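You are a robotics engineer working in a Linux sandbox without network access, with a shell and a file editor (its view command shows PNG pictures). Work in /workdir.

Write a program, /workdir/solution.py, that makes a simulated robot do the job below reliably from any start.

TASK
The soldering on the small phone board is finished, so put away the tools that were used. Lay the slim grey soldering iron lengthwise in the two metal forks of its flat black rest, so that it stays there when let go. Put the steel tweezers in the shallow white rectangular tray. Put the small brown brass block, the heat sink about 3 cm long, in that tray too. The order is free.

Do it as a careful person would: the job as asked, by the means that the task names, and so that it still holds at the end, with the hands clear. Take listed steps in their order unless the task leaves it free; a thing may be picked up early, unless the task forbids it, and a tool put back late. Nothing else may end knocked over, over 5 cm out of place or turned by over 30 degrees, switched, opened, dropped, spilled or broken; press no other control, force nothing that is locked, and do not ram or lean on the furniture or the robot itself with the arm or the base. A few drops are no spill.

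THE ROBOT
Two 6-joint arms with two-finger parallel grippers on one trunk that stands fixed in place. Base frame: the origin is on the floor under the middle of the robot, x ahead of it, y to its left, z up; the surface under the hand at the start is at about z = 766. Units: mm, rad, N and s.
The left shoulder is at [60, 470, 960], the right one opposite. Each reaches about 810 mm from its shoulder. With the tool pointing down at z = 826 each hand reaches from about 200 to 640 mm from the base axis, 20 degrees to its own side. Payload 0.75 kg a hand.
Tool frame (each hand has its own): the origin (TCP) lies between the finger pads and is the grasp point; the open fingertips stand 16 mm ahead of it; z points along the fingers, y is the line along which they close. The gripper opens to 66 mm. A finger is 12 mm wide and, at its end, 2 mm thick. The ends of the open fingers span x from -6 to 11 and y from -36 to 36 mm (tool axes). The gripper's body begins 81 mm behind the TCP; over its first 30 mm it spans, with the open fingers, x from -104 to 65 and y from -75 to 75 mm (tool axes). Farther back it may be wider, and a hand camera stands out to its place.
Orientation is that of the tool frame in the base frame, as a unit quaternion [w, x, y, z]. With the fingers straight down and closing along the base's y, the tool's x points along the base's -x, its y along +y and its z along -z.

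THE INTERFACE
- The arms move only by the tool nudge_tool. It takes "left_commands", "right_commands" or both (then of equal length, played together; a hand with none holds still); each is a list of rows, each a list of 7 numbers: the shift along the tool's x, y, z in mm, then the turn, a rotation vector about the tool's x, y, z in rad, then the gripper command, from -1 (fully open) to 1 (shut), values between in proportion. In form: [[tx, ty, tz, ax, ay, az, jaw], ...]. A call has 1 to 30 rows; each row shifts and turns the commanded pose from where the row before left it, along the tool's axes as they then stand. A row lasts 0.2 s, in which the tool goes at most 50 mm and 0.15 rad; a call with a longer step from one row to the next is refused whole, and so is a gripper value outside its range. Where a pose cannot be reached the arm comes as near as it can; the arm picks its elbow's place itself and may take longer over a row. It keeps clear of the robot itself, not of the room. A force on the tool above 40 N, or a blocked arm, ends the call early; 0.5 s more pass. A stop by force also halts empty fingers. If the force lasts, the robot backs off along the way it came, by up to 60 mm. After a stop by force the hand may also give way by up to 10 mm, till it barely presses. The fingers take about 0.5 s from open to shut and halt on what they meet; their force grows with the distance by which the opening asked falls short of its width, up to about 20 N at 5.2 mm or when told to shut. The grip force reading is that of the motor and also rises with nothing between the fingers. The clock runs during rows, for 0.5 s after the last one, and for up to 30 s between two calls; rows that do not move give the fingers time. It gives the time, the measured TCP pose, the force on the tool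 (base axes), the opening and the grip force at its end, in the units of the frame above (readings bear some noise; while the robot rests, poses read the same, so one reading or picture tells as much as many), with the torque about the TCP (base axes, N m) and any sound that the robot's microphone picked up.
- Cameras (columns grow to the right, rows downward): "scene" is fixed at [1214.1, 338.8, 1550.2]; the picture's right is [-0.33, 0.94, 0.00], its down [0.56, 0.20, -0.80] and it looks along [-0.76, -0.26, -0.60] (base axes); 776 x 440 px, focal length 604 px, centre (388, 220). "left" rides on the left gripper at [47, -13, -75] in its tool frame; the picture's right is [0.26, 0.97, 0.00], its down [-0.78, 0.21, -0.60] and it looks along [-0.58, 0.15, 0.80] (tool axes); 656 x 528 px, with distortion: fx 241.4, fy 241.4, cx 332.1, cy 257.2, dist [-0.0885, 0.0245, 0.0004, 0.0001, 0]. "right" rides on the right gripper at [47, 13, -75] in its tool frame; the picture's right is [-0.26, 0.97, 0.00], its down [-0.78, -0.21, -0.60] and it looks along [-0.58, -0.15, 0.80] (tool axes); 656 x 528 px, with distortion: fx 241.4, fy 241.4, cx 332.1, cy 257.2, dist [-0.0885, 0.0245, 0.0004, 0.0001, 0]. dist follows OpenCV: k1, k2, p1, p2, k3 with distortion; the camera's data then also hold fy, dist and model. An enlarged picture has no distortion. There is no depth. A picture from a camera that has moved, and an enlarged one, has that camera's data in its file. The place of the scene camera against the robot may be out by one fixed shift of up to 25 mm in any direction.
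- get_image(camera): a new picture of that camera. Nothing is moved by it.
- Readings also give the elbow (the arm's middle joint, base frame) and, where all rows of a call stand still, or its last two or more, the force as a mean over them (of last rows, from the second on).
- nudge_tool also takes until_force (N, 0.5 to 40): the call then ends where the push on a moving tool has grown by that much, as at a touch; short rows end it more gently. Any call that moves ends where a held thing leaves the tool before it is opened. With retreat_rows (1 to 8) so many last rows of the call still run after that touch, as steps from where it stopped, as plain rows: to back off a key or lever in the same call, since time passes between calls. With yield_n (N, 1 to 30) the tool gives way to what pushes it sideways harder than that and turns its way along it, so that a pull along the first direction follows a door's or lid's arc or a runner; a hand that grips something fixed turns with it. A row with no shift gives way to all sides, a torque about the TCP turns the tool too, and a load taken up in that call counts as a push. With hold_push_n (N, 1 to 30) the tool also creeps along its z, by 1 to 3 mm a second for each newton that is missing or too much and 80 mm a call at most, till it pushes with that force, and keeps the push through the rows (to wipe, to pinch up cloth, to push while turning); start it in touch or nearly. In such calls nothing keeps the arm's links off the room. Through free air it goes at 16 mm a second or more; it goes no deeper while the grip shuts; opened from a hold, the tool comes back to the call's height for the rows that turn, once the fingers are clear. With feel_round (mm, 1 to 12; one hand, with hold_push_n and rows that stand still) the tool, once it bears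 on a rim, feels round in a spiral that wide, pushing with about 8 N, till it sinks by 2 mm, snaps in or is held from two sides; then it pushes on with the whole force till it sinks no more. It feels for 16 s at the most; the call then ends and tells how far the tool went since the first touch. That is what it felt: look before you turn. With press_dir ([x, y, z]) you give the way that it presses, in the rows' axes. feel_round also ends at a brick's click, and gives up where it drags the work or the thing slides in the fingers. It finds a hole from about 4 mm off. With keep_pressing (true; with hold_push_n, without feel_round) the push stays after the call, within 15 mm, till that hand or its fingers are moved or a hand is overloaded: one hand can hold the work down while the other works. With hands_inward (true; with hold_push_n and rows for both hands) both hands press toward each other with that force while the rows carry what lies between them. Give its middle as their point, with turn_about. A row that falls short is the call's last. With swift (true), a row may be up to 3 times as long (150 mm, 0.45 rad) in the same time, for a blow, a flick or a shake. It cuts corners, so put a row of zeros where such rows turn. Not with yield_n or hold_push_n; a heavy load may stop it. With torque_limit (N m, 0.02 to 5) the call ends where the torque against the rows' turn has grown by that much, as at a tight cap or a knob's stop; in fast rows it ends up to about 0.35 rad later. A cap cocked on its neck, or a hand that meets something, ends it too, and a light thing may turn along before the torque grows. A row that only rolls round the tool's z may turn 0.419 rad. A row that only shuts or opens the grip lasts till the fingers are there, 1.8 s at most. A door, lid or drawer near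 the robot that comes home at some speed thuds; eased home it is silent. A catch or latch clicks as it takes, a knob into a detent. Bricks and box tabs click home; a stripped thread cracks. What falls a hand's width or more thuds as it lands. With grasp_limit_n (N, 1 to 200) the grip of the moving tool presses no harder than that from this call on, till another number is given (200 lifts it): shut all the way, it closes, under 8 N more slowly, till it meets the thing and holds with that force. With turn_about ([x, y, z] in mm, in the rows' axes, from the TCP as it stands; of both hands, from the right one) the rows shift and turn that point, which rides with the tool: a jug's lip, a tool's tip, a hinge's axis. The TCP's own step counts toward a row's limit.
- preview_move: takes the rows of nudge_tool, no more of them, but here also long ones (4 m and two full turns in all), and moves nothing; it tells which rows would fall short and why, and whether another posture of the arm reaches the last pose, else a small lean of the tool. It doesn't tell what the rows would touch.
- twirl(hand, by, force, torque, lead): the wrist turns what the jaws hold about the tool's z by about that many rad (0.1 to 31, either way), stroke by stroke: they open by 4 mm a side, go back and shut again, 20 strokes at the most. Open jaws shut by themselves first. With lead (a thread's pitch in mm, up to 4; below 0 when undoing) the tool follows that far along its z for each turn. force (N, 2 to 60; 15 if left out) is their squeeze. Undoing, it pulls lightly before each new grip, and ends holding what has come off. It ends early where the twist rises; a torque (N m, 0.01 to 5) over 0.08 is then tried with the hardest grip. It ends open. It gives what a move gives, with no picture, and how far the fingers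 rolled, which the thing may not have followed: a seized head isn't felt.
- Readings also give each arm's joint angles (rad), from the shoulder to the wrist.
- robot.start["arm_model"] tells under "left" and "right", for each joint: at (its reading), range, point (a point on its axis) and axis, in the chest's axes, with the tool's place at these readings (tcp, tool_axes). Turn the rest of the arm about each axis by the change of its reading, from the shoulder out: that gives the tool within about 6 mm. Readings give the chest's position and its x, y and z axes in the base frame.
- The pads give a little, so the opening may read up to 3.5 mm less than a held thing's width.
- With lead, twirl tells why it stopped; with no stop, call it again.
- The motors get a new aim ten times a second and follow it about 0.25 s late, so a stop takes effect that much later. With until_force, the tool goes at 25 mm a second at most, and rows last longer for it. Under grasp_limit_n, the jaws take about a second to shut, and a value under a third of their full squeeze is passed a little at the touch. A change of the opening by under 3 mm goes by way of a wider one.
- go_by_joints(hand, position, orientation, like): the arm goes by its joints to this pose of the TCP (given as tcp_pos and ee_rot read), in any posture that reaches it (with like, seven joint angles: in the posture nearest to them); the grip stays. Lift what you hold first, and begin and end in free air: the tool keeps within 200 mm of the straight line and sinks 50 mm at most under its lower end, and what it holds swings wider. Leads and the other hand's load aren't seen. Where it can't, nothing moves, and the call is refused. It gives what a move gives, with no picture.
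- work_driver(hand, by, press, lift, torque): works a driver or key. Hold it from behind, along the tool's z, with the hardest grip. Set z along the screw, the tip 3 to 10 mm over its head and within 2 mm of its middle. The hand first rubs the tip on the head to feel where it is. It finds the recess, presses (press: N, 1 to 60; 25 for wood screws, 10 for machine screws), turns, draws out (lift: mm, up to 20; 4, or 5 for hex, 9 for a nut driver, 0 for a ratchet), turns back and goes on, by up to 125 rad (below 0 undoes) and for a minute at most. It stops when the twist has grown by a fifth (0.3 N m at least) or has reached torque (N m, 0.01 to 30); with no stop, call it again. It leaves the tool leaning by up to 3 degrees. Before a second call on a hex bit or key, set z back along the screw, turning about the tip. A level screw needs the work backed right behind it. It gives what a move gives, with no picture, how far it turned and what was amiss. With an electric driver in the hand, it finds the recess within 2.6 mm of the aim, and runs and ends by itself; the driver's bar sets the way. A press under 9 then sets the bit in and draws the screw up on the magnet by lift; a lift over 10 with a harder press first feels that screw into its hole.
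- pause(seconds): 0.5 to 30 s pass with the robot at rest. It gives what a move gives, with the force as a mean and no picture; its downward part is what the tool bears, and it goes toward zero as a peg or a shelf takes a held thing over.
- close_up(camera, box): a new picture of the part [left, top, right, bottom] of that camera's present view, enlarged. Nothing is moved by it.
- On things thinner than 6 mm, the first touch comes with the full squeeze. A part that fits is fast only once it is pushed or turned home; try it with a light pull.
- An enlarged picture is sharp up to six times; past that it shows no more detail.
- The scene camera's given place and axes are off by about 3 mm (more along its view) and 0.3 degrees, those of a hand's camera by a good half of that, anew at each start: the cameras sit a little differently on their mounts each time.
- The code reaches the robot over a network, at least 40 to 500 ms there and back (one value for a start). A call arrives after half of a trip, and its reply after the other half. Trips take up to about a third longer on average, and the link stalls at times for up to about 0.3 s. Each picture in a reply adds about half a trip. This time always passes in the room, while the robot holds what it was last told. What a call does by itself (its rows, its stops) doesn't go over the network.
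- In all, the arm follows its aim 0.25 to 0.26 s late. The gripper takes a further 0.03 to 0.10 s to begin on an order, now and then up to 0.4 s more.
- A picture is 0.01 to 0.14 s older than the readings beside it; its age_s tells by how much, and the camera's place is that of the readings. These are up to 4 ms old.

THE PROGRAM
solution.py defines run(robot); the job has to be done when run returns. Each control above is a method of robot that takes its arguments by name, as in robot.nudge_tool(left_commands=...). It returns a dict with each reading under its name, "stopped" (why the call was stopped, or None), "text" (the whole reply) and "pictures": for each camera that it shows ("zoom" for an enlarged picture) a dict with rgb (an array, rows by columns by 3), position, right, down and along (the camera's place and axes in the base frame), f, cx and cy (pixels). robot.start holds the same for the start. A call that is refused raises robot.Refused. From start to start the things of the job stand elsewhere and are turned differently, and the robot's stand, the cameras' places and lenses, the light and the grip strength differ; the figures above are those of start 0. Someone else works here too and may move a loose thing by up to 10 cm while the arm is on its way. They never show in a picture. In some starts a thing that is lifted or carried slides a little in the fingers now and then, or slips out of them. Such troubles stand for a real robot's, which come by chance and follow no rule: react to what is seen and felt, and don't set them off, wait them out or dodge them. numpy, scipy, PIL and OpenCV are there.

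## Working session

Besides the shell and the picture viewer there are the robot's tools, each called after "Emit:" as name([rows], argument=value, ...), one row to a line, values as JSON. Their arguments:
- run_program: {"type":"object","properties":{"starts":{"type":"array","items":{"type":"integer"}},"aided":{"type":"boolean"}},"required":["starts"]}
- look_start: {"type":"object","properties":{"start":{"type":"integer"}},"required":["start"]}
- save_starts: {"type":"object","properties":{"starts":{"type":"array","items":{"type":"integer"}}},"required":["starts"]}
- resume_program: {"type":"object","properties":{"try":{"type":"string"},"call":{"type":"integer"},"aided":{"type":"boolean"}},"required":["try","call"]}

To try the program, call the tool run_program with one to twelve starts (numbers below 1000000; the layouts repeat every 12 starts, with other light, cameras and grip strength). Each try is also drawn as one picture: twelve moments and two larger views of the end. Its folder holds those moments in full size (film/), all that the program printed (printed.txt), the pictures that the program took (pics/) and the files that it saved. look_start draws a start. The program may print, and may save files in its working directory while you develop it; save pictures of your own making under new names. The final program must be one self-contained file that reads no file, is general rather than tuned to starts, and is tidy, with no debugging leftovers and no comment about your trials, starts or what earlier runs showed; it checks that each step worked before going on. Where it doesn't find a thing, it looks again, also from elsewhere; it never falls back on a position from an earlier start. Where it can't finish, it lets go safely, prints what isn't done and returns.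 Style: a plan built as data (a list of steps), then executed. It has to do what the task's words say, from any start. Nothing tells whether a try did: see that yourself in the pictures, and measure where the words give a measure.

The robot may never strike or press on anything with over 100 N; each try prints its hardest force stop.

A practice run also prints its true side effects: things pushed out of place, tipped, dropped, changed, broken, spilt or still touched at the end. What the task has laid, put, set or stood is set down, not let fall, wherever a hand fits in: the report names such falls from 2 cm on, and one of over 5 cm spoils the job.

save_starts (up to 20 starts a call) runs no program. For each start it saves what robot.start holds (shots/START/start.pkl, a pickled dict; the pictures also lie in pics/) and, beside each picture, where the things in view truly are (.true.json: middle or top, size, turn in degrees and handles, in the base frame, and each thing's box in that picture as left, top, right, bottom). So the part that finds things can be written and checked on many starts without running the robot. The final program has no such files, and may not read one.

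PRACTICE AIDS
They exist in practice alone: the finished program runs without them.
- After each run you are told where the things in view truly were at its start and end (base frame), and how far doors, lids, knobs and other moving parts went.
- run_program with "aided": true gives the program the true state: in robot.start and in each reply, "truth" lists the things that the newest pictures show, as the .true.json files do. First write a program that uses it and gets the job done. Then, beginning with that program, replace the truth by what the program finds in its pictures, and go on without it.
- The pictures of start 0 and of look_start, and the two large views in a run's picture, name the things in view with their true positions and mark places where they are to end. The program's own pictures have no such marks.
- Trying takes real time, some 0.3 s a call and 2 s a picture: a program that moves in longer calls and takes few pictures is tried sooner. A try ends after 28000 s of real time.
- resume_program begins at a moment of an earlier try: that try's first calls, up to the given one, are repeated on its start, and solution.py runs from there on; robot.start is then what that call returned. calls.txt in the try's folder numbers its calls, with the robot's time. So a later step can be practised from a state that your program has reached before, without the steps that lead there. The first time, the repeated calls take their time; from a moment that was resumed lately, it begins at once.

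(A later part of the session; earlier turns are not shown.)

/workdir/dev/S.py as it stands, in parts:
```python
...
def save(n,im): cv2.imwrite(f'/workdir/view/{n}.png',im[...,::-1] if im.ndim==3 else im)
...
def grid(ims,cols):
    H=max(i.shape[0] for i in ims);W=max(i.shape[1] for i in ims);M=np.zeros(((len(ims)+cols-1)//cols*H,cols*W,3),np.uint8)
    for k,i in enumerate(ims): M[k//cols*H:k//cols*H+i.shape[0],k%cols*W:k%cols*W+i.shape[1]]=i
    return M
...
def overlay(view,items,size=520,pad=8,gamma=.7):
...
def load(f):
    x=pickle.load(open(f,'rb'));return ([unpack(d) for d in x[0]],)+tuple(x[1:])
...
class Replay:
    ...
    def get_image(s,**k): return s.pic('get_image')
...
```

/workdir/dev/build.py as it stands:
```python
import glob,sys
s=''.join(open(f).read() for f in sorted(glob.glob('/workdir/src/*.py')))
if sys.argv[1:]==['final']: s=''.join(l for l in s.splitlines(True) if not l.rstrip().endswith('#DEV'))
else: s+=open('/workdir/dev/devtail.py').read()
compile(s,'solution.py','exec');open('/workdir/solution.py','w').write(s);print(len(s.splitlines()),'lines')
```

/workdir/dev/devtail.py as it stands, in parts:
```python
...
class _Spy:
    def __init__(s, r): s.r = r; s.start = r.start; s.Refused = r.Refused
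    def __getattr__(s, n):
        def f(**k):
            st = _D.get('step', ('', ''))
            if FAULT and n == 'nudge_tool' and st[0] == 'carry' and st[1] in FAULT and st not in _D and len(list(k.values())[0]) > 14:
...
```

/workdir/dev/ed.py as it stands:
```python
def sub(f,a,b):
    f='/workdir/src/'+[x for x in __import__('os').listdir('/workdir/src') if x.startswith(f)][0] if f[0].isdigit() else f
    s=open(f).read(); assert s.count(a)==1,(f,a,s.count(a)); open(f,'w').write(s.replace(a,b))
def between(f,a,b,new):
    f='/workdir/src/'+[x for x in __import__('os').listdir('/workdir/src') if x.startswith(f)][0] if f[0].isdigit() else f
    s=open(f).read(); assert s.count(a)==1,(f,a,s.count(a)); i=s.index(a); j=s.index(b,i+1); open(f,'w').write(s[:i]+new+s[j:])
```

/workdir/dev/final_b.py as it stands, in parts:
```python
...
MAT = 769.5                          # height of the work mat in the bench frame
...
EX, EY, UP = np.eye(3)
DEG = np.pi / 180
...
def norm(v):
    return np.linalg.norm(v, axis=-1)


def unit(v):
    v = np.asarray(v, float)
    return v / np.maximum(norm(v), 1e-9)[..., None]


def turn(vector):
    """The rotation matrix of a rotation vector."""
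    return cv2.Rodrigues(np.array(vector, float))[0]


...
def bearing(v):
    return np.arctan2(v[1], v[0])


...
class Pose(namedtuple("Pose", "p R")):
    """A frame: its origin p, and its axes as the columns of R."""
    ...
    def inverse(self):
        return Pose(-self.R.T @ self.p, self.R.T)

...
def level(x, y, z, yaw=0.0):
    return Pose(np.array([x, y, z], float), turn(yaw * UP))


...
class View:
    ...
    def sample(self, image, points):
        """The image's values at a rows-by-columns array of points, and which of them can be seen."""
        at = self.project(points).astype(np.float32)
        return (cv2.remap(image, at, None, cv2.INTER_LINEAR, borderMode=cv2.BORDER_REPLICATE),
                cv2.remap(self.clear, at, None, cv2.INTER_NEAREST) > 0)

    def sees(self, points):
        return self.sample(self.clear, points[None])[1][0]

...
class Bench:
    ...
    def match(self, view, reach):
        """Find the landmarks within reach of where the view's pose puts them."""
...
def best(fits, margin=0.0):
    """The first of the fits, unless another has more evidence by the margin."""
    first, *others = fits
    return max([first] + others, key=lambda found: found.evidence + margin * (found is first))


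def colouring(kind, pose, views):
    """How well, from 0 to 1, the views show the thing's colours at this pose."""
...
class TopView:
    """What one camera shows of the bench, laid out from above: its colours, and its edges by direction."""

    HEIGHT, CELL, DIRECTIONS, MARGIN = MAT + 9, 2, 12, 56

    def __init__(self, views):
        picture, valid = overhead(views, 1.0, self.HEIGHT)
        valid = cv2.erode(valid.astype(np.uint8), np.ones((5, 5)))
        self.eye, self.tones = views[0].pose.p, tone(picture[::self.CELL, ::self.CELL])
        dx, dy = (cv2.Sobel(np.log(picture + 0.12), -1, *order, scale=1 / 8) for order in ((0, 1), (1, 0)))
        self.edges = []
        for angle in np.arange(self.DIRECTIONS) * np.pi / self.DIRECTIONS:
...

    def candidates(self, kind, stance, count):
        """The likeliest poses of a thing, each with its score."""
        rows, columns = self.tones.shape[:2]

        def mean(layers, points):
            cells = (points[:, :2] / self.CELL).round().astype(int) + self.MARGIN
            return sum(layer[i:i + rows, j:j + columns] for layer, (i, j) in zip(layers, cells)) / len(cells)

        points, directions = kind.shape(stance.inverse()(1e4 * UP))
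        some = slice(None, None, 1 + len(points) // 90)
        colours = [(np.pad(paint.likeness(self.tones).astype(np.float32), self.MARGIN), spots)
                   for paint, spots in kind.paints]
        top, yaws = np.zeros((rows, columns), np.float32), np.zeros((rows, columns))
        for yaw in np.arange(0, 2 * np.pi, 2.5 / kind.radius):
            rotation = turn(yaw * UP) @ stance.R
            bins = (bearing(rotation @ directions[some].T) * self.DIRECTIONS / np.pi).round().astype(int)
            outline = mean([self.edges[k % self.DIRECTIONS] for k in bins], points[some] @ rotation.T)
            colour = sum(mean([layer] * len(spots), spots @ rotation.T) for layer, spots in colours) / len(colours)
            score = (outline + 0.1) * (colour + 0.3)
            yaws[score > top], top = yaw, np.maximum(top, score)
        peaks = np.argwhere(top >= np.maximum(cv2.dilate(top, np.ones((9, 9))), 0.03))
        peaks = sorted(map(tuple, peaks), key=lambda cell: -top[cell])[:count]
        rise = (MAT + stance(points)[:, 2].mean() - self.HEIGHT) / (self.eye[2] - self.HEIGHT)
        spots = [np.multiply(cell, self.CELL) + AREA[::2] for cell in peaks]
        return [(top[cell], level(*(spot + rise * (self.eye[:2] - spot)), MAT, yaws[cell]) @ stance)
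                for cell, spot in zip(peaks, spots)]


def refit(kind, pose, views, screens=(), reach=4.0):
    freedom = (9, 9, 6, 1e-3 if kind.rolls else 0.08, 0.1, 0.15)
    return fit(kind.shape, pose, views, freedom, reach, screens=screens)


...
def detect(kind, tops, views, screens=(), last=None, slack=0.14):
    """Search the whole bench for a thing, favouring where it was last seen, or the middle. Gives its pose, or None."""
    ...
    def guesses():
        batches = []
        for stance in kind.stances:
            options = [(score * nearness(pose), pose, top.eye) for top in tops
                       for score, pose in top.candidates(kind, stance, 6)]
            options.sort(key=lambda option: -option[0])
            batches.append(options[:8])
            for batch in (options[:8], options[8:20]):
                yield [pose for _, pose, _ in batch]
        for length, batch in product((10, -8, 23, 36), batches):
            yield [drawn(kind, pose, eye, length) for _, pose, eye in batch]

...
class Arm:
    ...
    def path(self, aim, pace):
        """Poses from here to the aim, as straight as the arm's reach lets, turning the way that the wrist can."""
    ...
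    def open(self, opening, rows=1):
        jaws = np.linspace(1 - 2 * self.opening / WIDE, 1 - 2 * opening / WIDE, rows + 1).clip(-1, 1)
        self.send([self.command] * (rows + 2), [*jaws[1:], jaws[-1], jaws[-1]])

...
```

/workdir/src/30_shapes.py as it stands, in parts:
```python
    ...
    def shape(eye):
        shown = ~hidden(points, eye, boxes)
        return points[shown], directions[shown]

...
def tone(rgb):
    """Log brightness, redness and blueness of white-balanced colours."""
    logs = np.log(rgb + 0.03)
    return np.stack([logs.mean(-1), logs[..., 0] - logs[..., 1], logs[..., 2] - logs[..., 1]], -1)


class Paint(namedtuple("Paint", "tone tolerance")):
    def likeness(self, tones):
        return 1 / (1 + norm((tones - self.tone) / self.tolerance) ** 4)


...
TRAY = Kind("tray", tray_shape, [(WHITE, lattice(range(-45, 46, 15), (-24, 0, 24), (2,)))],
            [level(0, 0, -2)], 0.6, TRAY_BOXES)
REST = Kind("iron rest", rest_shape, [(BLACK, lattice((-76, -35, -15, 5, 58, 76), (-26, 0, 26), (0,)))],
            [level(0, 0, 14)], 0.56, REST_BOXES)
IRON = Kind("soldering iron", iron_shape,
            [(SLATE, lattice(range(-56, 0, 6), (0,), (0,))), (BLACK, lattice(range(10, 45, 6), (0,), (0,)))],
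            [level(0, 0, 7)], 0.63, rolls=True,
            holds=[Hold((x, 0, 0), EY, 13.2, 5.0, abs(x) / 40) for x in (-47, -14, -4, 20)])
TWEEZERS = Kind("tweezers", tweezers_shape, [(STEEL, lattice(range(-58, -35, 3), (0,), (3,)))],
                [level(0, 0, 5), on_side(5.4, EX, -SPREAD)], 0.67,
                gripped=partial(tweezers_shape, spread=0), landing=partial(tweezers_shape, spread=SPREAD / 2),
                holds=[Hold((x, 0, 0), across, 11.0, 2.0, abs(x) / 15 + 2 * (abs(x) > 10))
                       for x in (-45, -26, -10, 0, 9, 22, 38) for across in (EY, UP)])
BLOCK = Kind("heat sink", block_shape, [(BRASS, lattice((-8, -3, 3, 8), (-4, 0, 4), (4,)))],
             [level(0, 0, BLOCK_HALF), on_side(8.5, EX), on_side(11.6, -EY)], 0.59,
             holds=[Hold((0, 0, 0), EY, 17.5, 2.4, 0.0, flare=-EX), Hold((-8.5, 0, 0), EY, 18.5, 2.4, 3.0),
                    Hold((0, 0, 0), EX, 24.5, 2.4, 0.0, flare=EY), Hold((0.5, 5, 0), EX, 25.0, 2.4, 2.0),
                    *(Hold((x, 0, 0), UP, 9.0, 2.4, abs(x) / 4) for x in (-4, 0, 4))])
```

Emit:
resume_program(try="030_start1019", call=138, aided=true)

```text
start 1019: the program crashed; ended at 311 s after 0 calls; force stops 0; side effects: none; picture: runs/038_start1019/film.png
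truly, at the start (base frame, mm): soldering iron middle [412.0, 15.0, 776.0], turned -27.0 degrees; iron rest top [496.0, -3.0, 803.0], turned 150.0 degrees; steel tweezers middle [461.0, 199.0, 775.0], turned 173.0 degrees; parts tray top [510.0, 270.0, 770.0], turned -92.0 degrees; brass heat sink middle [600.0, 178.0, 774.0], turned 147.0 degrees; hot air wand middle [432.0, 431.0, 902.0], turned -96.0 degrees; red test plug middle [430.0, 382.0, 811.0], turned -99.0 degrees; black test plug middle [421.0, 392.0, 805.0], turned -99.0 degrees; meter max button middle [508.0, 362.0, 802.0], slid to -0.0 (shut 0.0, open 2.0); tweezer leaf middle [452.0, 201.0, 775.0], turned to -0.0 degrees (shut 0.0, open 10.0); meter range dial middle [474.0, 393.0, 802.0], turned to -0.0 degrees (shut -120.0, open 120.0); parts tray middle [510.0, 270.0, 774.0], turned -90.0 degrees; multimeter middle [507.0, 386.0, 781.0], turned -99.0 degrees; glue cap middle [384.0, -209.0, 767.0], turned -93.0 degrees; sim holder middle [450.0, 124.0, 772.0], turned -83.0 degrees; phone main board middle [472.0, 133.0, 771.0], turned -83.0 degrees
truly, at the end (base frame, mm): soldering iron middle [480.0, 9.0, 807.0], turned -118.0 degrees; iron rest top [496.0, -2.0, 803.0], turned 150.0 degrees; steel tweezers middle [516.0, 267.0, 775.0], turned 150.0 degrees; parts tray top [510.0, 270.0, 770.0], turned -92.0 degrees; brass heat sink middle [560.0, 218.0, 781.0], turned 153.0 degrees; hot air wand middle [432.0, 431.0, 902.0], turned -96.0 degrees; glue cap middle [384.0, -209.0, 767.0], turned -93.0 degrees; red test plug middle [430.0, 382.0, 811.0], turned -99.0 degrees; glue tube middle [442.0, -212.0, 775.0], turned -93.0 degrees; gold usb-c plug middle [438.0, -247.0, 763.0],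 turned -96.0 degrees; charging port board middle [442.0, -268.0, 760.0], turned -90.0 degrees; black test plug middle [421.0, 392.0, 805.0], turned -99.0 degrees; sim holder middle [450.0, 124.0, 772.0], turned -83.0 degrees; black usb-c plug middle [461.0, -188.0, 763.0], turned -86.0 degrees; phone main board middle [472.0, 133.0, 771.0], turned -83.0 degrees; flex strip middle [467.0, -301.0, 760.0], turned -90.0 degrees
truly, parts that move: meter max button slides from 0 (shut) to 2 (open) mm: -0 at the start, -0 to -0 on the way, -0 at the end; tweezer leaf turns from 0 (shut) to 10 (open) degrees: -0 at the start, -0 to 10.5 on the way, -0 at the end; meter range dial turns from -120 (shut) to 120 (open) degrees: -0 at the start, -0 to -0 on the way, -0 at the end; uv torch button slides from 0 (shut) to 2 (open) mm: -0 at the start, -0 to -0 on the way, -0 at the end
Traceback (most recent call last):
  File "solution.py", line 1561, in run
    _run(_Spy(robot))
    ~~~~^^^^^^^^^^^^^
  File "solution.py", line 1475, in run
    worker, setbacks, setback = Worker(robot), Counter(), None
                                ~~~~~~^^^^^^^
  File "solution.py", line 1265, in __init__
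    self.robot, self.arms = robot, [Arm(robot, "left"), Arm(robot, "right")]
                                    ~~~^^^^^^^^^^^^^^^
  File "solution.py", line 741, in __init__
    self.mount = self.read.inverse() @ View(robot.start["pictures"][name]).pose
                                            ~~~~~~~~~~~~~~~~~~~~~~~^^^^^^
KeyError: 'left'

During handling of the above exception, another exception occurred:

Traceback (most recent call last):
  File "solution.py", line 1563, in run
    finally: pickle.dump(_D['rec'], open('rec.pkl', 'wb')); LOG('END real', time.time() - _D['t0'], 'cpu', time.process_time())
                         ~~^^^^^^^
KeyError: 'rec'
```

```bash
cd /workdir/dev && python3 - <<'E'
from ed import *
sub('/workdir/dev/devtail.py',"    def __init__(s, r): s.r = r; s.start = r.start; s.Refused = r.Refused\n","""    def __init__(s, r):
        s.r = r; s.start = dict(r.start); s.Refused = r.Refused
        if len(s.start.get('pictures') or {}) < 3: s.start['pictures'] = {c: r.get_image(camera=c)['pictures'][c] for c in ('scene', 'left', 'right')}
""")
E
cd .. && python3 dev/build.py
```

```text
1565 lines
```

Emit:
resume_program(try="030_start1019", call=138, aided=true)

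```text
start 1019: the program ran to its end; ended at 967 s after 278 calls; force stops 0; side effects: none; picture: runs/039_start1019/film.png
truly, at the start (base frame, mm): soldering iron middle [412.0, 15.0, 776.0], turned -27.0 degrees; iron rest top [496.0, -3.0, 803.0], turned 150.0 degrees; steel tweezers middle [461.0, 199.0, 775.0], turned 173.0 degrees; parts tray top [510.0, 270.0, 770.0], turned -92.0 degrees; brass heat sink middle [600.0, 178.0, 774.0], turned 147.0 degrees; hot air wand middle [432.0, 431.0, 902.0], turned -96.0 degrees; red test plug middle [430.0, 382.0, 811.0], turned -99.0 degrees; black test plug middle [421.0, 392.0, 805.0], turned -99.0 degrees; meter max button middle [508.0, 362.0, 802.0], slid to -0.0 (shut 0.0, open 2.0); tweezer leaf middle [452.0, 201.0, 775.0], turned to -0.0 degrees (shut 0.0, open 10.0); meter range dial middle [474.0, 393.0, 802.0], turned to -0.0 degrees (shut -120.0, open 120.0); parts tray middle [510.0, 270.0, 774.0], turned -90.0 degrees; multimeter middle [507.0, 386.0, 781.0], turned -99.0 degrees; glue cap middle [384.0, -209.0, 767.0], turned -93.0 degrees; sim holder middle [450.0, 124.0, 772.0], turned -83.0 degrees; phone main board middle [472.0, 133.0, 771.0], turned -83.0 degrees
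truly, at the end (base frame, mm): soldering iron middle [480.0, 9.0, 807.0], turned -118.0 degrees; iron rest top [496.0, -2.0, 803.0], turned 150.0 degrees; steel tweezers middle [516.0, 267.0, 775.0], turned 150.0 degrees; parts tray top [510.0, 270.0, 770.0], turned -92.0 degrees; brass heat sink middle [560.0, 218.0, 781.0], turned 153.0 degrees; hot air wand middle [432.0, 431.0, 902.0], turned -96.0 degrees; glue cap middle [384.0, -209.0, 767.0], turned -93.0 degrees; red test plug middle [430.0, 382.0, 811.0], turned -99.0 degrees; glue tube middle [442.0, -212.0, 775.0], turned -93.0 degrees; gold usb-c plug middle [438.0, -247.0, 763.0], turned -96.0 degrees; black test plug middle [421.0, 392.0, 805.0], turned -99.0 degrees; charging port board middle [442.0, -268.0, 760.0], turned -90.0 degrees; cable tag middle [445.0, -195.0, 762.0], turned -90.0 degrees; sim holder middle [450.0, 124.0, 772.0], turned -83.0 degrees; black usb-c plug middle [461.0, -188.0, 763.0], turned -86.0 degrees; phone main board middle [472.0, 133.0, 771.0], turned -83.0 degrees
truly, parts that move: meter max button slides from 0 (shut) to 2 (open) mm: -0 at the start, -0 to -0 on the way, -0 at the end; tweezer leaf turns from 0 (shut) to 10 (open) degrees: -0 at the start, -0 to -0 on the way, -0 at the end; meter range dial turns from -120 (shut) to 120 (open) degrees: -0 at the start, -0 to -0 on the way, -0 at the end; uv torch button slides from 0 (shut) to 2 (open) mm: -0 at the start, -0 to -0 on the way, -0 at the end
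Setback with the tweezers, at choose_grasp: no hand can bring it to the tray
Setback with the tweezers, at choose_grasp: no hand can bring it to the tray
Setback with the tweezers, at choose_grasp: no hand can bring it to the tray
Setback with the tweezers, at choose_grasp: no hand can bring it to the tray
Setback with the tweezers, at choose_grasp: no hand can bring it to the tray
Setback with the heat sink, at choose_grasp: no hand can bring it to the tray
Setback with the heat sink, at choose_grasp: no hand can bring it to the tray
Setback with the heat sink, at choose_grasp: no hand can bring it to the tray
Setback with the heat sink, at choose_grasp: no hand can bring it to the tray
Setback with the heat sink, at choose_grasp: no hand can bring it to the tray
Done: the soldering iron into the iron rest
NOT done: the tweezers into the tray
NOT done: the heat sink into the tray
```

```bash
cd /workdir && grep -v "stroke\|locate" runs/039_start1019/log.txt | head -70 | cut -c1-220; ls runs/039_start1019 | head -40 | tr '\n' ' '; cat dev/t56.py
```

```text
0 0s STEP look_round soldering iron
1 0s     TRUTH soldering iron (480. 9. 807. -118.)
1 0s     TRUTH iron rest (496. -2. 803. 150.)
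1 0s     TRUTH steel tweezers (516. 267. 775. 150.)
1 0s     TRUTH parts tray (510. 270. 770. -92.)
1 0s     TRUTH brass heat sink (560. 218. 781. 153.)
7 317s     TRUTH iron rest (507. -8. 801. -120.)
7 317s     TRUTH parts tray (510. 270. 774. -90.)
20 338s mount left [ 0.01  0.72 -0.37] 0.869
20 338s mount right [-0.22  0.51 -1.41] 0.776
20 338s scale 4 [94.78 94.87 95.7  96.08]
20 338s   rough tray 0.67 [511.88 278.78 766.77]@90.0,[-2.67 -0.07]
20 338s detect tray 0.671 [511.89 278.79 766.76]@-90.0,[2.68 0.08]
20 338s   rough iron rest 0.623 [510.66   2.84 785.1 ]@-30.6,[5.27 3.81]
20 338s detect iron rest 0.625 [510.7    2.77 785.23]@-30.6,[5.32 3.8 ]
20 338s scale (0.987 0.99)
20 338s   survey left [380.4 138.1 945.1] ([-2.17 11.3   1.98 -3.44  2.3   4.06] [0.63 0.78 0.63])
20 338s   survey left [498.8 130.7 937.3] ([-1.27 13.54  0.81 -4.53  2.03  3.67] [0.66 0.63 0.52])
20 338s   survey right [359.4 -68.6 946.6] ([ 2.08  0.83 -0.12 -0.91  3.2  -2.21] [1.87 1.65 1.08])
20 338s   survey right [438.8 -71.  936.2] ([ 3.18  0.06 -2.4  -0.7   3.23 -2.95] [1.5  0.77 0.62])
20 338s STEP find soldering iron
20 338s   rough iron rest 0.664 [510.84   1.83 785.41]@-30.6,[4.82 4.06]
20 338s detect iron rest 0.669 [510.88   1.83 785.38]@-30.6,[4.78 4.08]
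20 338s   rough soldering iron 0.434 [472.04  33.21 777.62]@-23.7,[2.05 0.  ]
20 338s detect soldering iron 0.748 [481.96  18.75 806.4 ]@-25.2,[ 6.37 -0.15]
20 338s STEP find tweezers
20 338s   rough tray 0.752 [512.64 280.4  767.3 ]@89.7,[-2.07  0.02]
20 338s detect tray 0.752 [512.64 280.4  767.3 ]@-90.3,[ 2.07 -0.03]
20 338s   rough tweezers 0.398 [345.12 136.22 774.45]@93.4,[ 3.56 -1.56]
20 338s   rough tweezers 0.621 [513.24 278.03 775.27]@-120.3,[1.25 1.22]
20 338s   rough tweezers 0.348 [350.08  70.05 768.59]@-89.4,[ 2.78 57.2 ]
20 338s   rough tweezers 0.428 [ 462.58 -251.56  767.53]@-9.6,[ 3.51 57.16]
20 338s   rough tweezers 0.397 [344.51 138.06 782.93]@93.0,[-0.53  0.13]
20 338s   rough tweezers 0.366 [350.04  79.35 769.44]@-89.6,[ 1.72 57.27]
20 338s   rough tweezers 0.346 [345.36 135.38 760.38]@93.0,[2.28 6.61]
20 338s   rough tweezers 0.315 [350.08  72.93 766.23]@-89.5,[ 3.18 57.03]
20 338s   rough tweezers 0.404 [344.26 134.05 796.  ]@92.3,[-12.38  -1.  ]
20 338s   rough tweezers 0.349 [344.71 128.08 782.93]@-85.2,[ 7.64 56.78]
20 338s   rough tweezers 0.417 [343.4  141.17 814.51]@92.5,[-6.63 -3.28]
20 338s   rough tweezers 0.353 [343.21 139.8  805.93]@-86.4,[16.91 54.65]
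20 338s detect tweezers 0.618 [513.3  278.11 775.3 ]@-120.3,[1.22 1.59]
44 399s   survey left [408.1 153.8 923.5] ([-1.95 11.46  1.04 -3.73  1.99  4.27] [0.56 0.78 0.59])
44 399s   survey left [526.5 140.  913.4] ([-0.73 13.79  0.04 -4.58  1.83  3.67] [0.69 0.74 0.61])
44 399s   survey right [381.6 -46.6 926.5] ([ 3.48  0.45 -0.18 -0.85  3.53 -2.44] [0.99 0.96 0.69])
44 399s   survey right [461.2 -44.3 916.4] ([ 4.26 -0.27 -3.1  -0.62  3.38 -3.02] [1.03 0.7  0.56])
44 399s confirm iron rest 0.67 [ 0.06  0.04  0.1   0.03 -0.1  -0.08] [510.94   1.87 785.48]
44 399s confirm soldering iron 0.73 [-0.01 -0.08  0.2   0.05  0.09 -0.02] [481.95  18.68 806.6 ]
44 399s confirm tray 0.79 [ 0.17 -0.2   0.35 -0.02 -0.24 -0.07] [512.81 280.19 767.65]
44 399s   rough tweezers 0.48 [ 412.06 -177.53  770.95]@-6.9,[3.17 2.98]
44 399s   rough tweezers 0.593 [514.54 279.37 775.88]@-120.5,[1.1  2.61]
44 399s   rough tweezers 0.389 [ 347.24 -102.55  767.7 ]@82.8,[12.65 55.86]
44 399s   rough tweezers 0.543 [ 450.52 -168.59  775.44]@-174.8,[-1.78 57.13]
44 399s   rough tweezers 0.391 [ 411.49 -178.93  779.95]@-7.7,[ 6.1  -4.17]
44 399s   rough tweezers 0.371 [357.9   17.83 783.67]@82.9,[ 4.19 50.86]
44 399s   rough tweezers 0.522 [ 411.69 -177.1   768.18]@-5.7,[-2.96  0.23]
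44 399s   rough tweezers 0.368 [274.62 -42.11 781.43]@-30.3,[ 8.55 56.65]
44 399s   rough tweezers 0.326 [ 342.9  -110.25  794.06]@-96.2,[-4.16  1.88]
44 399s   rough tweezers 0.35 [364.16  28.37 794.8 ]@89.6,[-7.54 50.85]
44 399s   rough tweezers 0.384 [342.43  32.55 817.93]@92.1,[-10.89   2.21]
44 399s   rough tweezers 0.372 [332.63  -3.09 821.42]@-89.4,[-1.12 50.98]
44 399s detect tweezers 0.632 [ 454.81 -169.11  776.14]@1.3,[ -8.31 -54.39]
44 399s STEP find heat sink
44 399s   rough heat sink 0.432 [ 533.59 -215.29  770.85]@3.7,[1.15 4.11]
44 399s   rough heat sink 0.383 [343.85 147.03 774.76]@-87.1,[-0.81 -1.24]
44 399s   rough heat sink 0.381 [ 530.9  -221.5   773.02]@-179.4,[ 2.21 57.25]
44 399s   rough heat sink 0.285 [347.58 166.08 776.46]@92.8,[ 3.04 57.18]
44 399s   rough heat sink 0.291 [ 531.91 -219.18  779.19]@146.5,[57.24  1.96]
44 399s   rough heat sink 0.32 [613.09  19.27 779.06]@139.8,[57.1  -0.17]
44 399s   rough heat sink 0.413 [ 529.66 -209.66  776.81]@4.5,[-0.2  4.7]
44 399s   rough heat sink 0.361 [ 526.22 -215.8   779.39]@178.4,[ 3.17 57.18]
calls.txt confirm_heat_s_067.pkl confirm_heat_s_090.pkl confirm_heat_s_113.pkl confirm_heat_s_136.pkl confirm_heat_s_160.pkl confirm_heat_s_183.pkl confirm_heat_s_206.pkl confirm_heat_s_229.pkl confirm_heat_s_252.pkl confirm_heat_s_275.pkl confirm_iron_r_044.pkl confirm_iron_r_067.pkl confirm_iron_r_090.pkl confirm_iron_r_113.pkl confirm_iron_r_136.pkl confirm_iron_r_160.pkl confirm_iron_r_183.pkl confirm_iron_r_206.pkl confirm_iron_r_229.pkl confirm_iron_r_252.pkl confirm_iron_r_275.pkl confirm_solder_044.pkl confirm_solder_067.pkl confirm_solder_090.pkl confirm_solder_113.pkl confirm_solder_136.pkl confirm_solder_160.pkl confirm_solder_183.pkl confirm_solder_206.pkl confirm_solder_229.pkl confirm_solder_252.pkl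 confirm_solder_275.pkl confirm_tray_0_044.pkl confirm_tray_0_067.pkl confirm_tray_0_090.pkl confirm_tray_0_113.pkl confirm_tray_0_136.pkl confirm_tray_0_160.pkl confirm_tray_0_183.pkl import sys; sys.path.insert(0,'dev')
exec(open('dev/S.py').read())
_L=LOG
def LOG(*a,**k):
    if a[0]=='grasp': _L(*a)
r=Replay(sys.argv[1]); w=Worker(r)
for a in w.arms: a.move=(lambda a: lambda tool,*x,**k: a.send([a.command]))(a)
views,nt=load(sorted(glob.glob(sys.argv[1]+'/survey*.pkl'))[0])
w.eyes.views=views
import re
txt=open(sys.argv[1]+'/log.txt').read()
for k in (TRAY,REST,IRON,TWEEZERS,BLOCK):
    m=re.findall(r'detect '+k.name+r' [\d.]+ \[(.*?)\]@(.*?),',txt.split('STEP choose_grasp')[0])[-1]
    w.places[k]=level(*map(float,m[0].split()),float(m[1])*DEG)
for a in w.arms:
    m=re.findall(r'survey '+a.name+r' \[.*?\] \(\[(.*?)\]',txt.split('STEP choose_grasp')[0])[-1]
    a.offset=np.array(m.split(),float)/[1,1,1,57,57,57]
w.fence=w.places[TRAY].p[1]+120

def LOG(*a,**k):
    if a[0]=='grasp': print('   ',a[1],a[2].point,a[2].width,round(a[3],1),a[4][a[4].index('yaw'):a[4].index(' q ')])
print(w.places[BLOCK].p, w.arms[0].offset, w.arms[0].links)
w.places[TWEEZERS]=w.places[TRAY]@level(0,0,7,0.45)
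w.places[IRON]=w.places[REST]@seat_in_forks()
w.choose_grasp(JOBS[2]); b=w.places[BLOCK]
for d in ((-5,-30),(10,-61),(0,-60),(-20,-80),(15,-20),(30,0),(50,0),(60,40),(-40,-90)):
  for yaw in (0,0.6):
    w.places[BLOCK]=b.moved(np.r_[d,0,0,0,yaw]); w.tried.clear(); w.eyes.clutter=lambda k: np.zeros((0,3)); print(d,yaw,end='')
    try: w.choose_grasp(JOBS[2])
    except Setback as e: print('   ',e)
```

```bash
cd /workdir && grep -v "stroke\|locate" runs/039_start1019/log.txt | grep "heat" | head -50 | cut -c1-220; cat dev/S.py; ls runs/039_start1019/surv*
```

```text
1 0s     TRUTH brass heat sink (560. 218. 781. 153.)
44 399s STEP find heat sink
44 399s   rough heat sink 0.432 [ 533.59 -215.29  770.85]@3.7,[1.15 4.11]
44 399s   rough heat sink 0.383 [343.85 147.03 774.76]@-87.1,[-0.81 -1.24]
44 399s   rough heat sink 0.381 [ 530.9  -221.5   773.02]@-179.4,[ 2.21 57.25]
44 399s   rough heat sink 0.285 [347.58 166.08 776.46]@92.8,[ 3.04 57.18]
44 399s   rough heat sink 0.291 [ 531.91 -219.18  779.19]@146.5,[57.24  1.96]
44 399s   rough heat sink 0.32 [613.09  19.27 779.06]@139.8,[57.1  -0.17]
44 399s   rough heat sink 0.413 [ 529.66 -209.66  776.81]@4.5,[-0.2  4.7]
44 399s   rough heat sink 0.361 [ 526.22 -215.8   779.39]@178.4,[ 3.17 57.18]
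44 399s   rough heat sink 0.289 [610.95  13.39 789.01]@-90.3,[57.    4.93]
44 399s   rough heat sink 0.422 [ 536.83 -220.31  765.61]@3.9,[1.42 3.34]
44 399s   rough heat sink 0.35 [ 535.89 -225.33  768.75]@-178.0,[ 1.01 57.28]
44 399s   rough heat sink 0.29 [ 534.33 -223.32  774.56]@88.2,[57.29 -0.04]
44 399s   rough heat sink 0.463 [ 517.31 -201.85  789.58]@0.7,[-6.01 -6.77]
44 399s   rough heat sink 0.332 [ 520.72 -208.19  787.95]@176.5,[ 5.56 56.93]
44 399s   rough heat sink 0.321 [ 514.5  -185.05  794.  ]@107.4,[57.21 -0.63]
44 399s   rough heat sink 0.431 [ 513.01 -194.9   797.28]@-0.2,[-5.27 -6.06]
44 399s   rough heat sink 0.308 [ 514.08 -199.35  798.08]@173.6,[ 7.75 56.54]
44 399s   rough heat sink 0.294 [ 515.64 -196.66  804.89]@-172.0,[56.61  8.82]
44 399s detect heat sink 0.55 [ 517.49 -201.22  790.99]@168.2,[14.82 17.08]
67 455s confirm heat sink 0.5 [-0.95 -0.85  0.96 -0.95 -1.35 -4.27] [ 516.54 -202.07  791.95]
67 455s STEP find heat sink
90 512s confirm heat sink 0.5 [-0.51  0.3   0.36 -0.01 -0.39 -1.29] [ 516.02 -201.77  792.31]
90 512s STEP find heat sink
113 568s confirm heat sink 0.5 [ 0.7  -0.04 -0.01  0.8   0.26  1.57] [ 516.73 -201.81  792.3 ]
113 568s STEP find heat sink
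136 625s confirm heat sink 0.5 [-0.9   0.05  0.14  0.53  0.07  0.16] [ 515.83 -201.75  792.44]
136 625s STEP find heat sink
160 683s confirm heat sink 0.51 [-0.82  0.26  1.02  1.45  0.88  3.96] [ 515.01 -201.49  793.46]
160 683s STEP find heat sink
160 683s STEP choose_grasp heat sink
183 740s confirm heat sink 0.52 [-0.06  0.33  0.53  0.29 -0.05  0.  ] [ 514.95 -201.16  793.99]
183 740s STEP find heat sink
183 740s STEP choose_grasp heat sink
206 797s confirm heat sink 0.53 [-0.04  0.29  0.04 -0.14 -0.34 -1.37] [ 514.91 -200.87  794.04]
206 797s STEP find heat sink
206 797s STEP choose_grasp heat sink
229 853s confirm heat sink 0.51 [ 0.03 -0.04 -0.35 -0.36 -0.42 -2.06] [ 514.93 -200.9   793.69]
229 853s STEP find heat sink
229 853s STEP choose_grasp heat sink
252 910s confirm heat sink 0.51 [-0.21  0.14  0.76  0.87  0.47  1.86] [ 514.72 -200.76  794.45]
252 910s STEP find heat sink
252 910s STEP choose_grasp heat sink
275 967s confirm heat sink 0.52 [-0.07  0.46  0.43  0.01 -0.18 -0.69] [ 514.65 -200.3   794.88]
import glob,pickle,json,time,sys,os
exec(compile(''.join(open(f).read() for f in sorted(glob.glob('/workdir/src/*.py'))),'/workdir/built.py','exec'))
open('/workdir/built.py','w').write(''.join(open(f).read() for f in sorted(glob.glob('/workdir/src/*.py'))))
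np.set_printoptions(suppress=True,precision=2,linewidth=190)
def save(n,im): cv2.imwrite(f'/workdir/view/{n}.png',im[...,::-1] if im.ndim==3 else im)
def qm(q):
    from scipy.spatial.transform import Rotation as Rot
    return Rot.from_quat([q[1],q[2],q[3],q[0]]).as_matrix()
def grid(ims,cols):
    H=max(i.shape[0] for i in ims);W=max(i.shape[1] for i in ims);M=np.zeros(((len(ims)+cols-1)//cols*H,cols*W,3),np.uint8)
    for k,i in enumerate(ims): M[k//cols*H:k//cols*H+i.shape[0],k%cols*W:k%cols*W+i.shape[1]]=i
    return M
def truth(s):
    seen={}
    for c in ['scene','left','right']:
        for t in json.load(open(f'/workdir/shots/{s}/pics/000_{c}.true.json'))['things']:
            seen.setdefault((t['name'],'top' in t),t)
    return seen
def overlay(view,items,size=520,pad=8,gamma=.7):
    U=[view.project(p(s*sh(p.inverse()(view.pose.p)/s)[0])) for sh,p,s in items]
    lo=np.vstack(U).min(0)-pad;hi=np.vstack(U).max(0)+pad
    lo=np.maximum(lo,0);hi=np.minimum(hi,view.rgb.shape[1::-1])
    if (hi-lo).min()<5: return np.zeros((5,5,3),np.uint8)
    k=size/(hi-lo).max();M=np.array([[k,0,-k*lo[0]],[0,k,-k*lo[1]]])
    im=cv2.warpAffine((255*(view.rgb/255.)**gamma).astype(np.uint8),M,tuple(((hi-lo)*k).astype(int)),flags=cv2.INTER_CUBIC)
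    for u,c in zip(U,((255,0,0),(0,255,0),(255,0,255),(255,255,0))):
        for a in (u-lo)*k: cv2.circle(im,tuple((a.clip(-1e4,1e4)*4).round().astype(int).tolist()),3,c,-1,cv2.LINE_AA,2)
    return im
def LOG(*a,quiet=0):
    def c(x):
        if isinstance(x, Pose): return f"{x.p}@{bearing(x.R[:,0])/DEG:.1f},{x.R[2,:2]/DEG}"
        if isinstance(x, (list, tuple)): return '(' + ' '.join(map(c, x)) + ')'
        if isinstance(x, (float, np.floating)): return f"{x:.3f}".rstrip('0')
        return str(x)
    print(*map(c,a))
def unpack(d):
    v=View.__new__(View);v.__dict__.update(d);v.rgb=cv2.imdecode(d['rgb'],-1);v.clear=cv2.imdecode(d['clear'],-1);v.pose=Pose(*d['pose']);return v
def load(f):
    x=pickle.load(open(f,'rb'));return ([unpack(d) for d in x[0]],)+tuple(x[1:])
def SHOW(*a): pass
def SAVE(*a): pass
def POSE(arm, t):
    r = arm.reading(t)
    return f"{t.p} yaw {bearing(t.R[:,1])/DEG-90:.0f} z {t.R[:,2]} span {norm(arm.wrist(r)-arm.shoulder):.0f} q {arm.joints(r)[0]}"
class Replay:
    class Refused(Exception): pass
    def __init__(s,d):
        s.rec=pickle.load(open(d+'/rec.pkl','rb'))
        for _,_,r in s.rec:
            for p in r['pictures'].values(): p['rgb']=cv2.imdecode(p['rgb'],-1)
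        s.start=s.rec[0][2]; s.i=1; s.truth={}
        for _,_,r in s.rec:
            for t in r.get('truth') or []: s.truth.setdefault((t['name'],'top' in t),t)
    def nudge_tool(s,**k):
        if s.i<len(s.rec) and s.rec[s.i][0]=='nudge_tool' and list(k)[0] in s.rec[s.i][1]: s.i+=1
        return s.rec[s.i-1][2]
    def pic(s,n):
        while s.rec[s.i][0]!=n: s.i+=1
        s.i+=1; return s.rec[s.i-1][2]
    def get_image(s,**k): return s.pic('get_image')
    def close_up(s,**k): return s.pic('close_up')
NAMES={'soldering iron':'soldering iron','iron rest':'iron rest','tweezers':'steel tweezers','tray':'parts tray','heat sink':'brass heat sink'}
shut_tweezers_shape=TWEEZERS.gripped
runs/039_start1019/survey020.pkl
runs/039_start1019/survey044.pkl
runs/039_start1019/survey067.pkl
runs/039_start1019/survey090.pkl
runs/039_start1019/survey113.pkl
runs/039_start1019/survey136.pkl
runs/039_start1019/survey160.pkl
runs/039_start1019/survey183.pkl
runs/039_start1019/survey206.pkl
runs/039_start1019/survey229.pkl
runs/039_start1019/survey252.pkl
runs/039_start1019/survey275.pkl
```

```bash
cd /workdir && cat > dev/t60.py <<'E'
# offline: find dropped things again in later surveys
import sys,re; sys.path.insert(0,'dev')
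exec(open('dev/S.py').read())
def LOG(*a,**k): pass
K={'soldering iron':IRON,'steel tweezers':TWEEZERS,'brass heat sink':BLOCK}
which=sys.argv[1]; part=int(sys.argv[2]); cases=[]
for f in sorted(glob.glob('runs/0*/log.txt')):
    if int(f[5:8])<12 or not glob.glob(f[:-7]+'survey*.pkl'): continue
    L=open(f).read().splitlines(); hist={}; det={}
    for l in L:
        m=re.match(r'(\d+) \S+\s+TRUTH (.*) \((.*)\)',l)
        if m and m[2] in K: hist.setdefault(m[2],[]).append((int(m[1]),np.array(m[3].split()[:3],float)))
        m=re.search(r'detect (.*) [\d.]+ \[(.*?)\]@(.*?),\[(.*?)\]',l)
        if m and (m[1] not in det or int(l.split()[0])==det[m[1]][0]):
            t=np.array(m[4].split(),float)*DEG
            det[m[1]]=(int(l.split()[0]),level(*map(float,m[2].split()),float(m[3])*DEG)@Pose(0*UP,turn([t[1],-t[0],0])))
    for name,k in K.items():
        if which not in name or name not in hist or k.name not in det: continue
        prev=hist[name][0][1]; off=det[k.name][1].p-prev; last=det[k.name][1]
        if '039' in f:
            if k is not BLOCK: continue
            off=np.array([3,10,0.]); last=level(603,188,774,1)
        for s in sorted(glob.glob(f[:-7]+'survey*.pkl'))[:3 if '039' in f else 99]:
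            n=int(s[-7:-4]); t=[v for c,v in hist[name] if c<=n][-1]
            if norm(t-prev)>4 or '039' in f: cases.append((s,k,t+off,last,[(x,det[x.name][1]) for x in (TRAY,REST)]))
            prev=t
for s,k,t,last,screens in cases[part::2]:
    views,nt=load(s); t0=time.process_time()
    tops=[TopView(views[:nt])]+[TopView(views[i:i+2]) for i in range(nt,len(views),2)]
    out=[]
    def LOG(*a,**kw): out.append(a)
    p=detect(k,tops,views,screens,last,0.14)
    e=norm(p.p-t) if p else 999
    print('OK ' if e<9 and out[-1][2]>k.sure-0.05 else 'BAD',s[5:],t.round(),f'err {e:.0f} worth {out[-1][2]:.2f} rounds {len(out)-1} {time.process_time()-t0:.0f}s',flush=True)
E
export OMP_NUM_THREADS=1 OPENBLAS_NUM_THREADS=1; (python3 dev/t60.py heat 0 > /tmp/h0.txt 2>&1 & python3 dev/t60.py heat 1 > /tmp/h1.txt 2>&1; wait); cat /tmp/h0.txt /tmp/h1.txt | sort -k2 > /tmp/h_old.txt; wc -l /tmp/h_old.txt; grep -v "rounds 1 " /tmp/h_old.txt
```

```text
36 /tmp/h_old.txt
OK  012_start52/survey134.pkl [596.  77. 775.] err 0 worth 0.68 rounds 2 7s
OK  012_start59/survey138.pkl [535. 188. 774.] err 0 worth 0.75 rounds 2 6s
OK  013_start78/survey144.pkl [607. 164. 774.] err 0 worth 0.67 rounds 2 5s
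OK  013_start80/survey130.pkl [521. 128. 774.] err 0 worth 0.71 rounds 2 5s
OK  014_start82/survey320.pkl [457. 196. 774.] err 1 worth 0.69 rounds 2 5s
OK  014_start83/survey222.pkl [511. 295. 774.] err 1 worth 0.70 rounds 2 4s
OK  014_start84/survey280.pkl [495. 244. 775.] err 3 worth 0.59 rounds 4 23s
OK  014_start85/survey544.pkl [542. 153. 776.] err 0 worth 0.66 rounds 2 5s
OK  016_start86/survey340.pkl [530. 127. 774.] err 2 worth 0.73 rounds 2 8s
OK  016_start87/survey255.pkl [473. 147. 776.] err 1 worth 0.69 rounds 2 5s
OK  016_start88/survey257.pkl [465. 171. 778.] err 2 worth 0.64 rounds 2 5s
OK  016_start89/survey325.pkl [471.  73. 774.] err 1 worth 0.67 rounds 2 5s
OK  016_start89/survey380.pkl [465. 104. 774.] err 1 worth 0.68 rounds 2 5s
OK  017_start90/survey384.pkl [524. 230. 773.] err 2 worth 0.61 rounds 2 5s
OK  017_start91/survey352.pkl [516. 174. 775.] err 1 worth 0.68 rounds 2 5s
OK  017_start92/survey265.pkl [533. 143. 777.] err 1 worth 0.54 rounds 19 31s
OK  018_start94/survey261.pkl [522. 101. 775.] err 0 worth 0.68 rounds 2 6s
OK  018_start94/survey332.pkl [471. 208. 775.] err 2 worth 0.59 rounds 2 9s
OK  018_start95/survey419.pkl [539. 173. 774.] err 0 worth 0.71 rounds 2 5s
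OK  018_start96/survey358.pkl [448. 236. 774.] err 3 worth 0.62 rounds 2 5s
OK  018_start97/survey368.pkl [525. 158. 776.] err 2 worth 0.66 rounds 2 5s
OK  018_start98/survey291.pkl [493. 185. 787.] err 2 worth 0.66 rounds 2 6s
OK  019_start102/survey158.pkl [620. 155. 774.] err 1 worth 0.61 rounds 2 8s
OK  019_start107/survey151.pkl [609. 152. 774.] err 1 worth 0.70 rounds 2 7s
OK  019_start99/survey133.pkl [591.  31. 774.] err 1 worth 0.67 rounds 2 5s
OK  019_start99/survey183.pkl [606.  -0. 774.] err 1 worth 0.62 rounds 2 5s
OK  023_start100/survey052.pkl [603.  83. 774.] err 1 worth 0.66 rounds 2 5s
OK  024_start110/survey136.pkl [601. 138. 774.] err 1 worth 0.71 rounds 2 5s
OK  024_start111/survey136.pkl [590. 100. 774.] err 0 worth 0.71 rounds 2 5s
OK  029_start129/survey072.pkl [582. 151. 774.] err 0 worth 0.68 rounds 2 5s
BAD 039_start1019/survey020.pkl [563. 228. 781.] err 999 worth 0.42 rounds 19 43s
BAD 039_start1019/survey044.pkl [563. 228. 781.] err 214 worth 0.46 rounds 19 25s
BAD 039_start1019/survey067.pkl [563. 228. 781.] err 999 worth 0.41 rounds 19 50s
```

```bash
cd /workdir/dev && python3 - <<'E'
from ed import *
between('40','    def candidates(self, kind, stance, count):','        peaks = np.argwhere(top','''    def candidates(self, kind, stance, count, last):
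        """The likeliest poses of a thing, each with its score. It is drawn as it would look where it was last."""
        rows, columns = self.tones.shape[:2]
        sight = unit(self.eye - last.p) if last else UP
        height = stance(kind.shape(stance.inverse()(1e4 * sight))[0])[:, 2].mean()

        def flat(vectors):
            return vectors[:, :2] - vectors[:, 2:] * sight[:2] / sight[2]

        def mean(layers, points):
            cells = (flat(points) / self.CELL).round().astype(int) + self.MARGIN
            return sum(layer[i:i + rows, j:j + columns] for layer, (i, j) in zip(layers, cells)) / len(cells)

        colours = [(np.pad(paint.likeness(self.tones).astype(np.float32), self.MARGIN), spots)
                   for paint, spots in kind.paints]
        top, yaws = np.zeros((rows, columns), np.float32), np.zeros((rows, columns))
        for yaw in np.arange(0, 2 * np.pi, 2.5 / kind.radius):
            pose = level(0, 0, -height, yaw) @ stance
            points, directions = kind.shape(pose.inverse()(1e4 * sight))
            some = slice(None, None, 1 + len(points) // 90)
            bins = (bearing(flat(directions[some] @ pose.R.T).T) * self.DIRECTIONS / np.pi).round().astype(int)
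            outline = mean([self.edges[k % self.DIRECTIONS] for k in bins], pose(points[some]))
            colour = sum(mean([layer] * len(spots), pose(spots)) for layer, spots in colours) / len(colours)
            score = (outline + 0.1) * (colour + 0.3)
            yaws[score > top], top = yaw, np.maximum(top, score)
''')
sub('40',"(MAT + stance(points)[:, 2].mean() - self.HEIGHT)","(MAT + height - self.HEIGHT)")
sub('40',"top.candidates(kind, stance, 6)","top.candidates(kind, stance, 6, last)")
sub('40',"MAT + 9, 2, 12, 56","MAT + 9, 2, 12, 90")
E
cd ..; export OMP_NUM_THREADS=1 OPENBLAS_NUM_THREADS=1; (python3 dev/t60.py heat 0 > /tmp/h0.txt 2>&1 & python3 dev/t60.py heat 1 > /tmp/h1.txt 2>&1; wait); cat /tmp/h0.txt /tmp/h1.txt | sort -k2 > /tmp/h_new.txt; wc -l /tmp/h_new.txt; grep -v "OK .*rounds [12] " /tmp/h_new.txt
```

```text
36 /tmp/h_new.txt
OK  014_start84/survey280.pkl [495. 244. 775.] err 3 worth 0.60 rounds 4 17s
OK  017_start92/survey265.pkl [533. 143. 777.] err 2 worth 0.58 rounds 19 37s
BAD 039_start1019/survey020.pkl [563. 228. 781.] err 999 worth 0.31 rounds 19 23s
BAD 039_start1019/survey044.pkl [563. 228. 781.] err 999 worth 0.42 rounds 19 65s
BAD 039_start1019/survey067.pkl [563. 228. 781.] err 999 worth 0.42 rounds 19 48s
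```

```bash
cd /workdir && cat > /tmp/t.py <<'E'
import sys,re; sys.path.insert(0,'dev')
exec(open('dev/S.py').read())
views,nt=load('runs/039_start1019/survey020.pkl')
tops=[TopView(views[:nt])]+[TopView(views[i:i+2]) for i in range(nt,len(views),2)]
last=level(603,188,774,1); T=np.array([563,228,781.]); scr=[(TRAY,level(512.6,280.4,767.3,-np.pi/2))]
for top in tops[:3]:
    print([(round(float(s),2),p.p.round().tolist()) for s,p in top.candidates(BLOCK,BLOCK.stances[2],40,last) if norm(p.p-T)<30], [round(float(s),2) for s,p in top.candidates(BLOCK,BLOCK.stances[2],6,last)])
fs=[refit(BLOCK,level(563+dx,228+dy,MAT,y)@BLOCK.stances[2],views,scr) for y in np.arange(0,6.3,.3) for dx in (-2,2) for dy in (-2,2)]
f=best(fs); LOG(f.pose,f.support,colouring(BLOCK,f.pose,views))
for v in views:
    rgb,seen=v.sample(v.rgb,f.pose(BLOCK.paints[0][1])[None])
    if seen.all(): print(tone(rgb[0]/v.white).mean(0))
save('a',grid([overlay(v,[(BLOCK.shape,f.pose,1)],300,20) for v in views if v.sees(T[None])[0]],4))
E
python3 /tmp/t.py
```

```text
[(0.39, [563.0, 223.0, 781.0]), (0.34, [555.0, 239.0, 781.0])] [0.59, 0.56, 0.52, 0.48, 0.48, 0.46]
[(0.22, [552.0, 230.0, 781.0])] [0.38, 0.36, 0.34, 0.34, 0.33, 0.32]
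[(0.36, [556.0, 232.0, 781.0]), (0.17, [534.0, 222.0, 781.0])] [0.5, 0.43, 0.38, 0.36, 0.36, 0.32]
[558.94 233.76 775.71]@-145.3,[ 51.93 -23.4 ] 0.409 0.521
[-1.09  0.03 -0.31]
[-1.1   0.04 -0.31]
[-1.23  0.01 -0.24]
[-1.02 -0.02 -0.21]
[-0.99 -0.01 -0.23]
```

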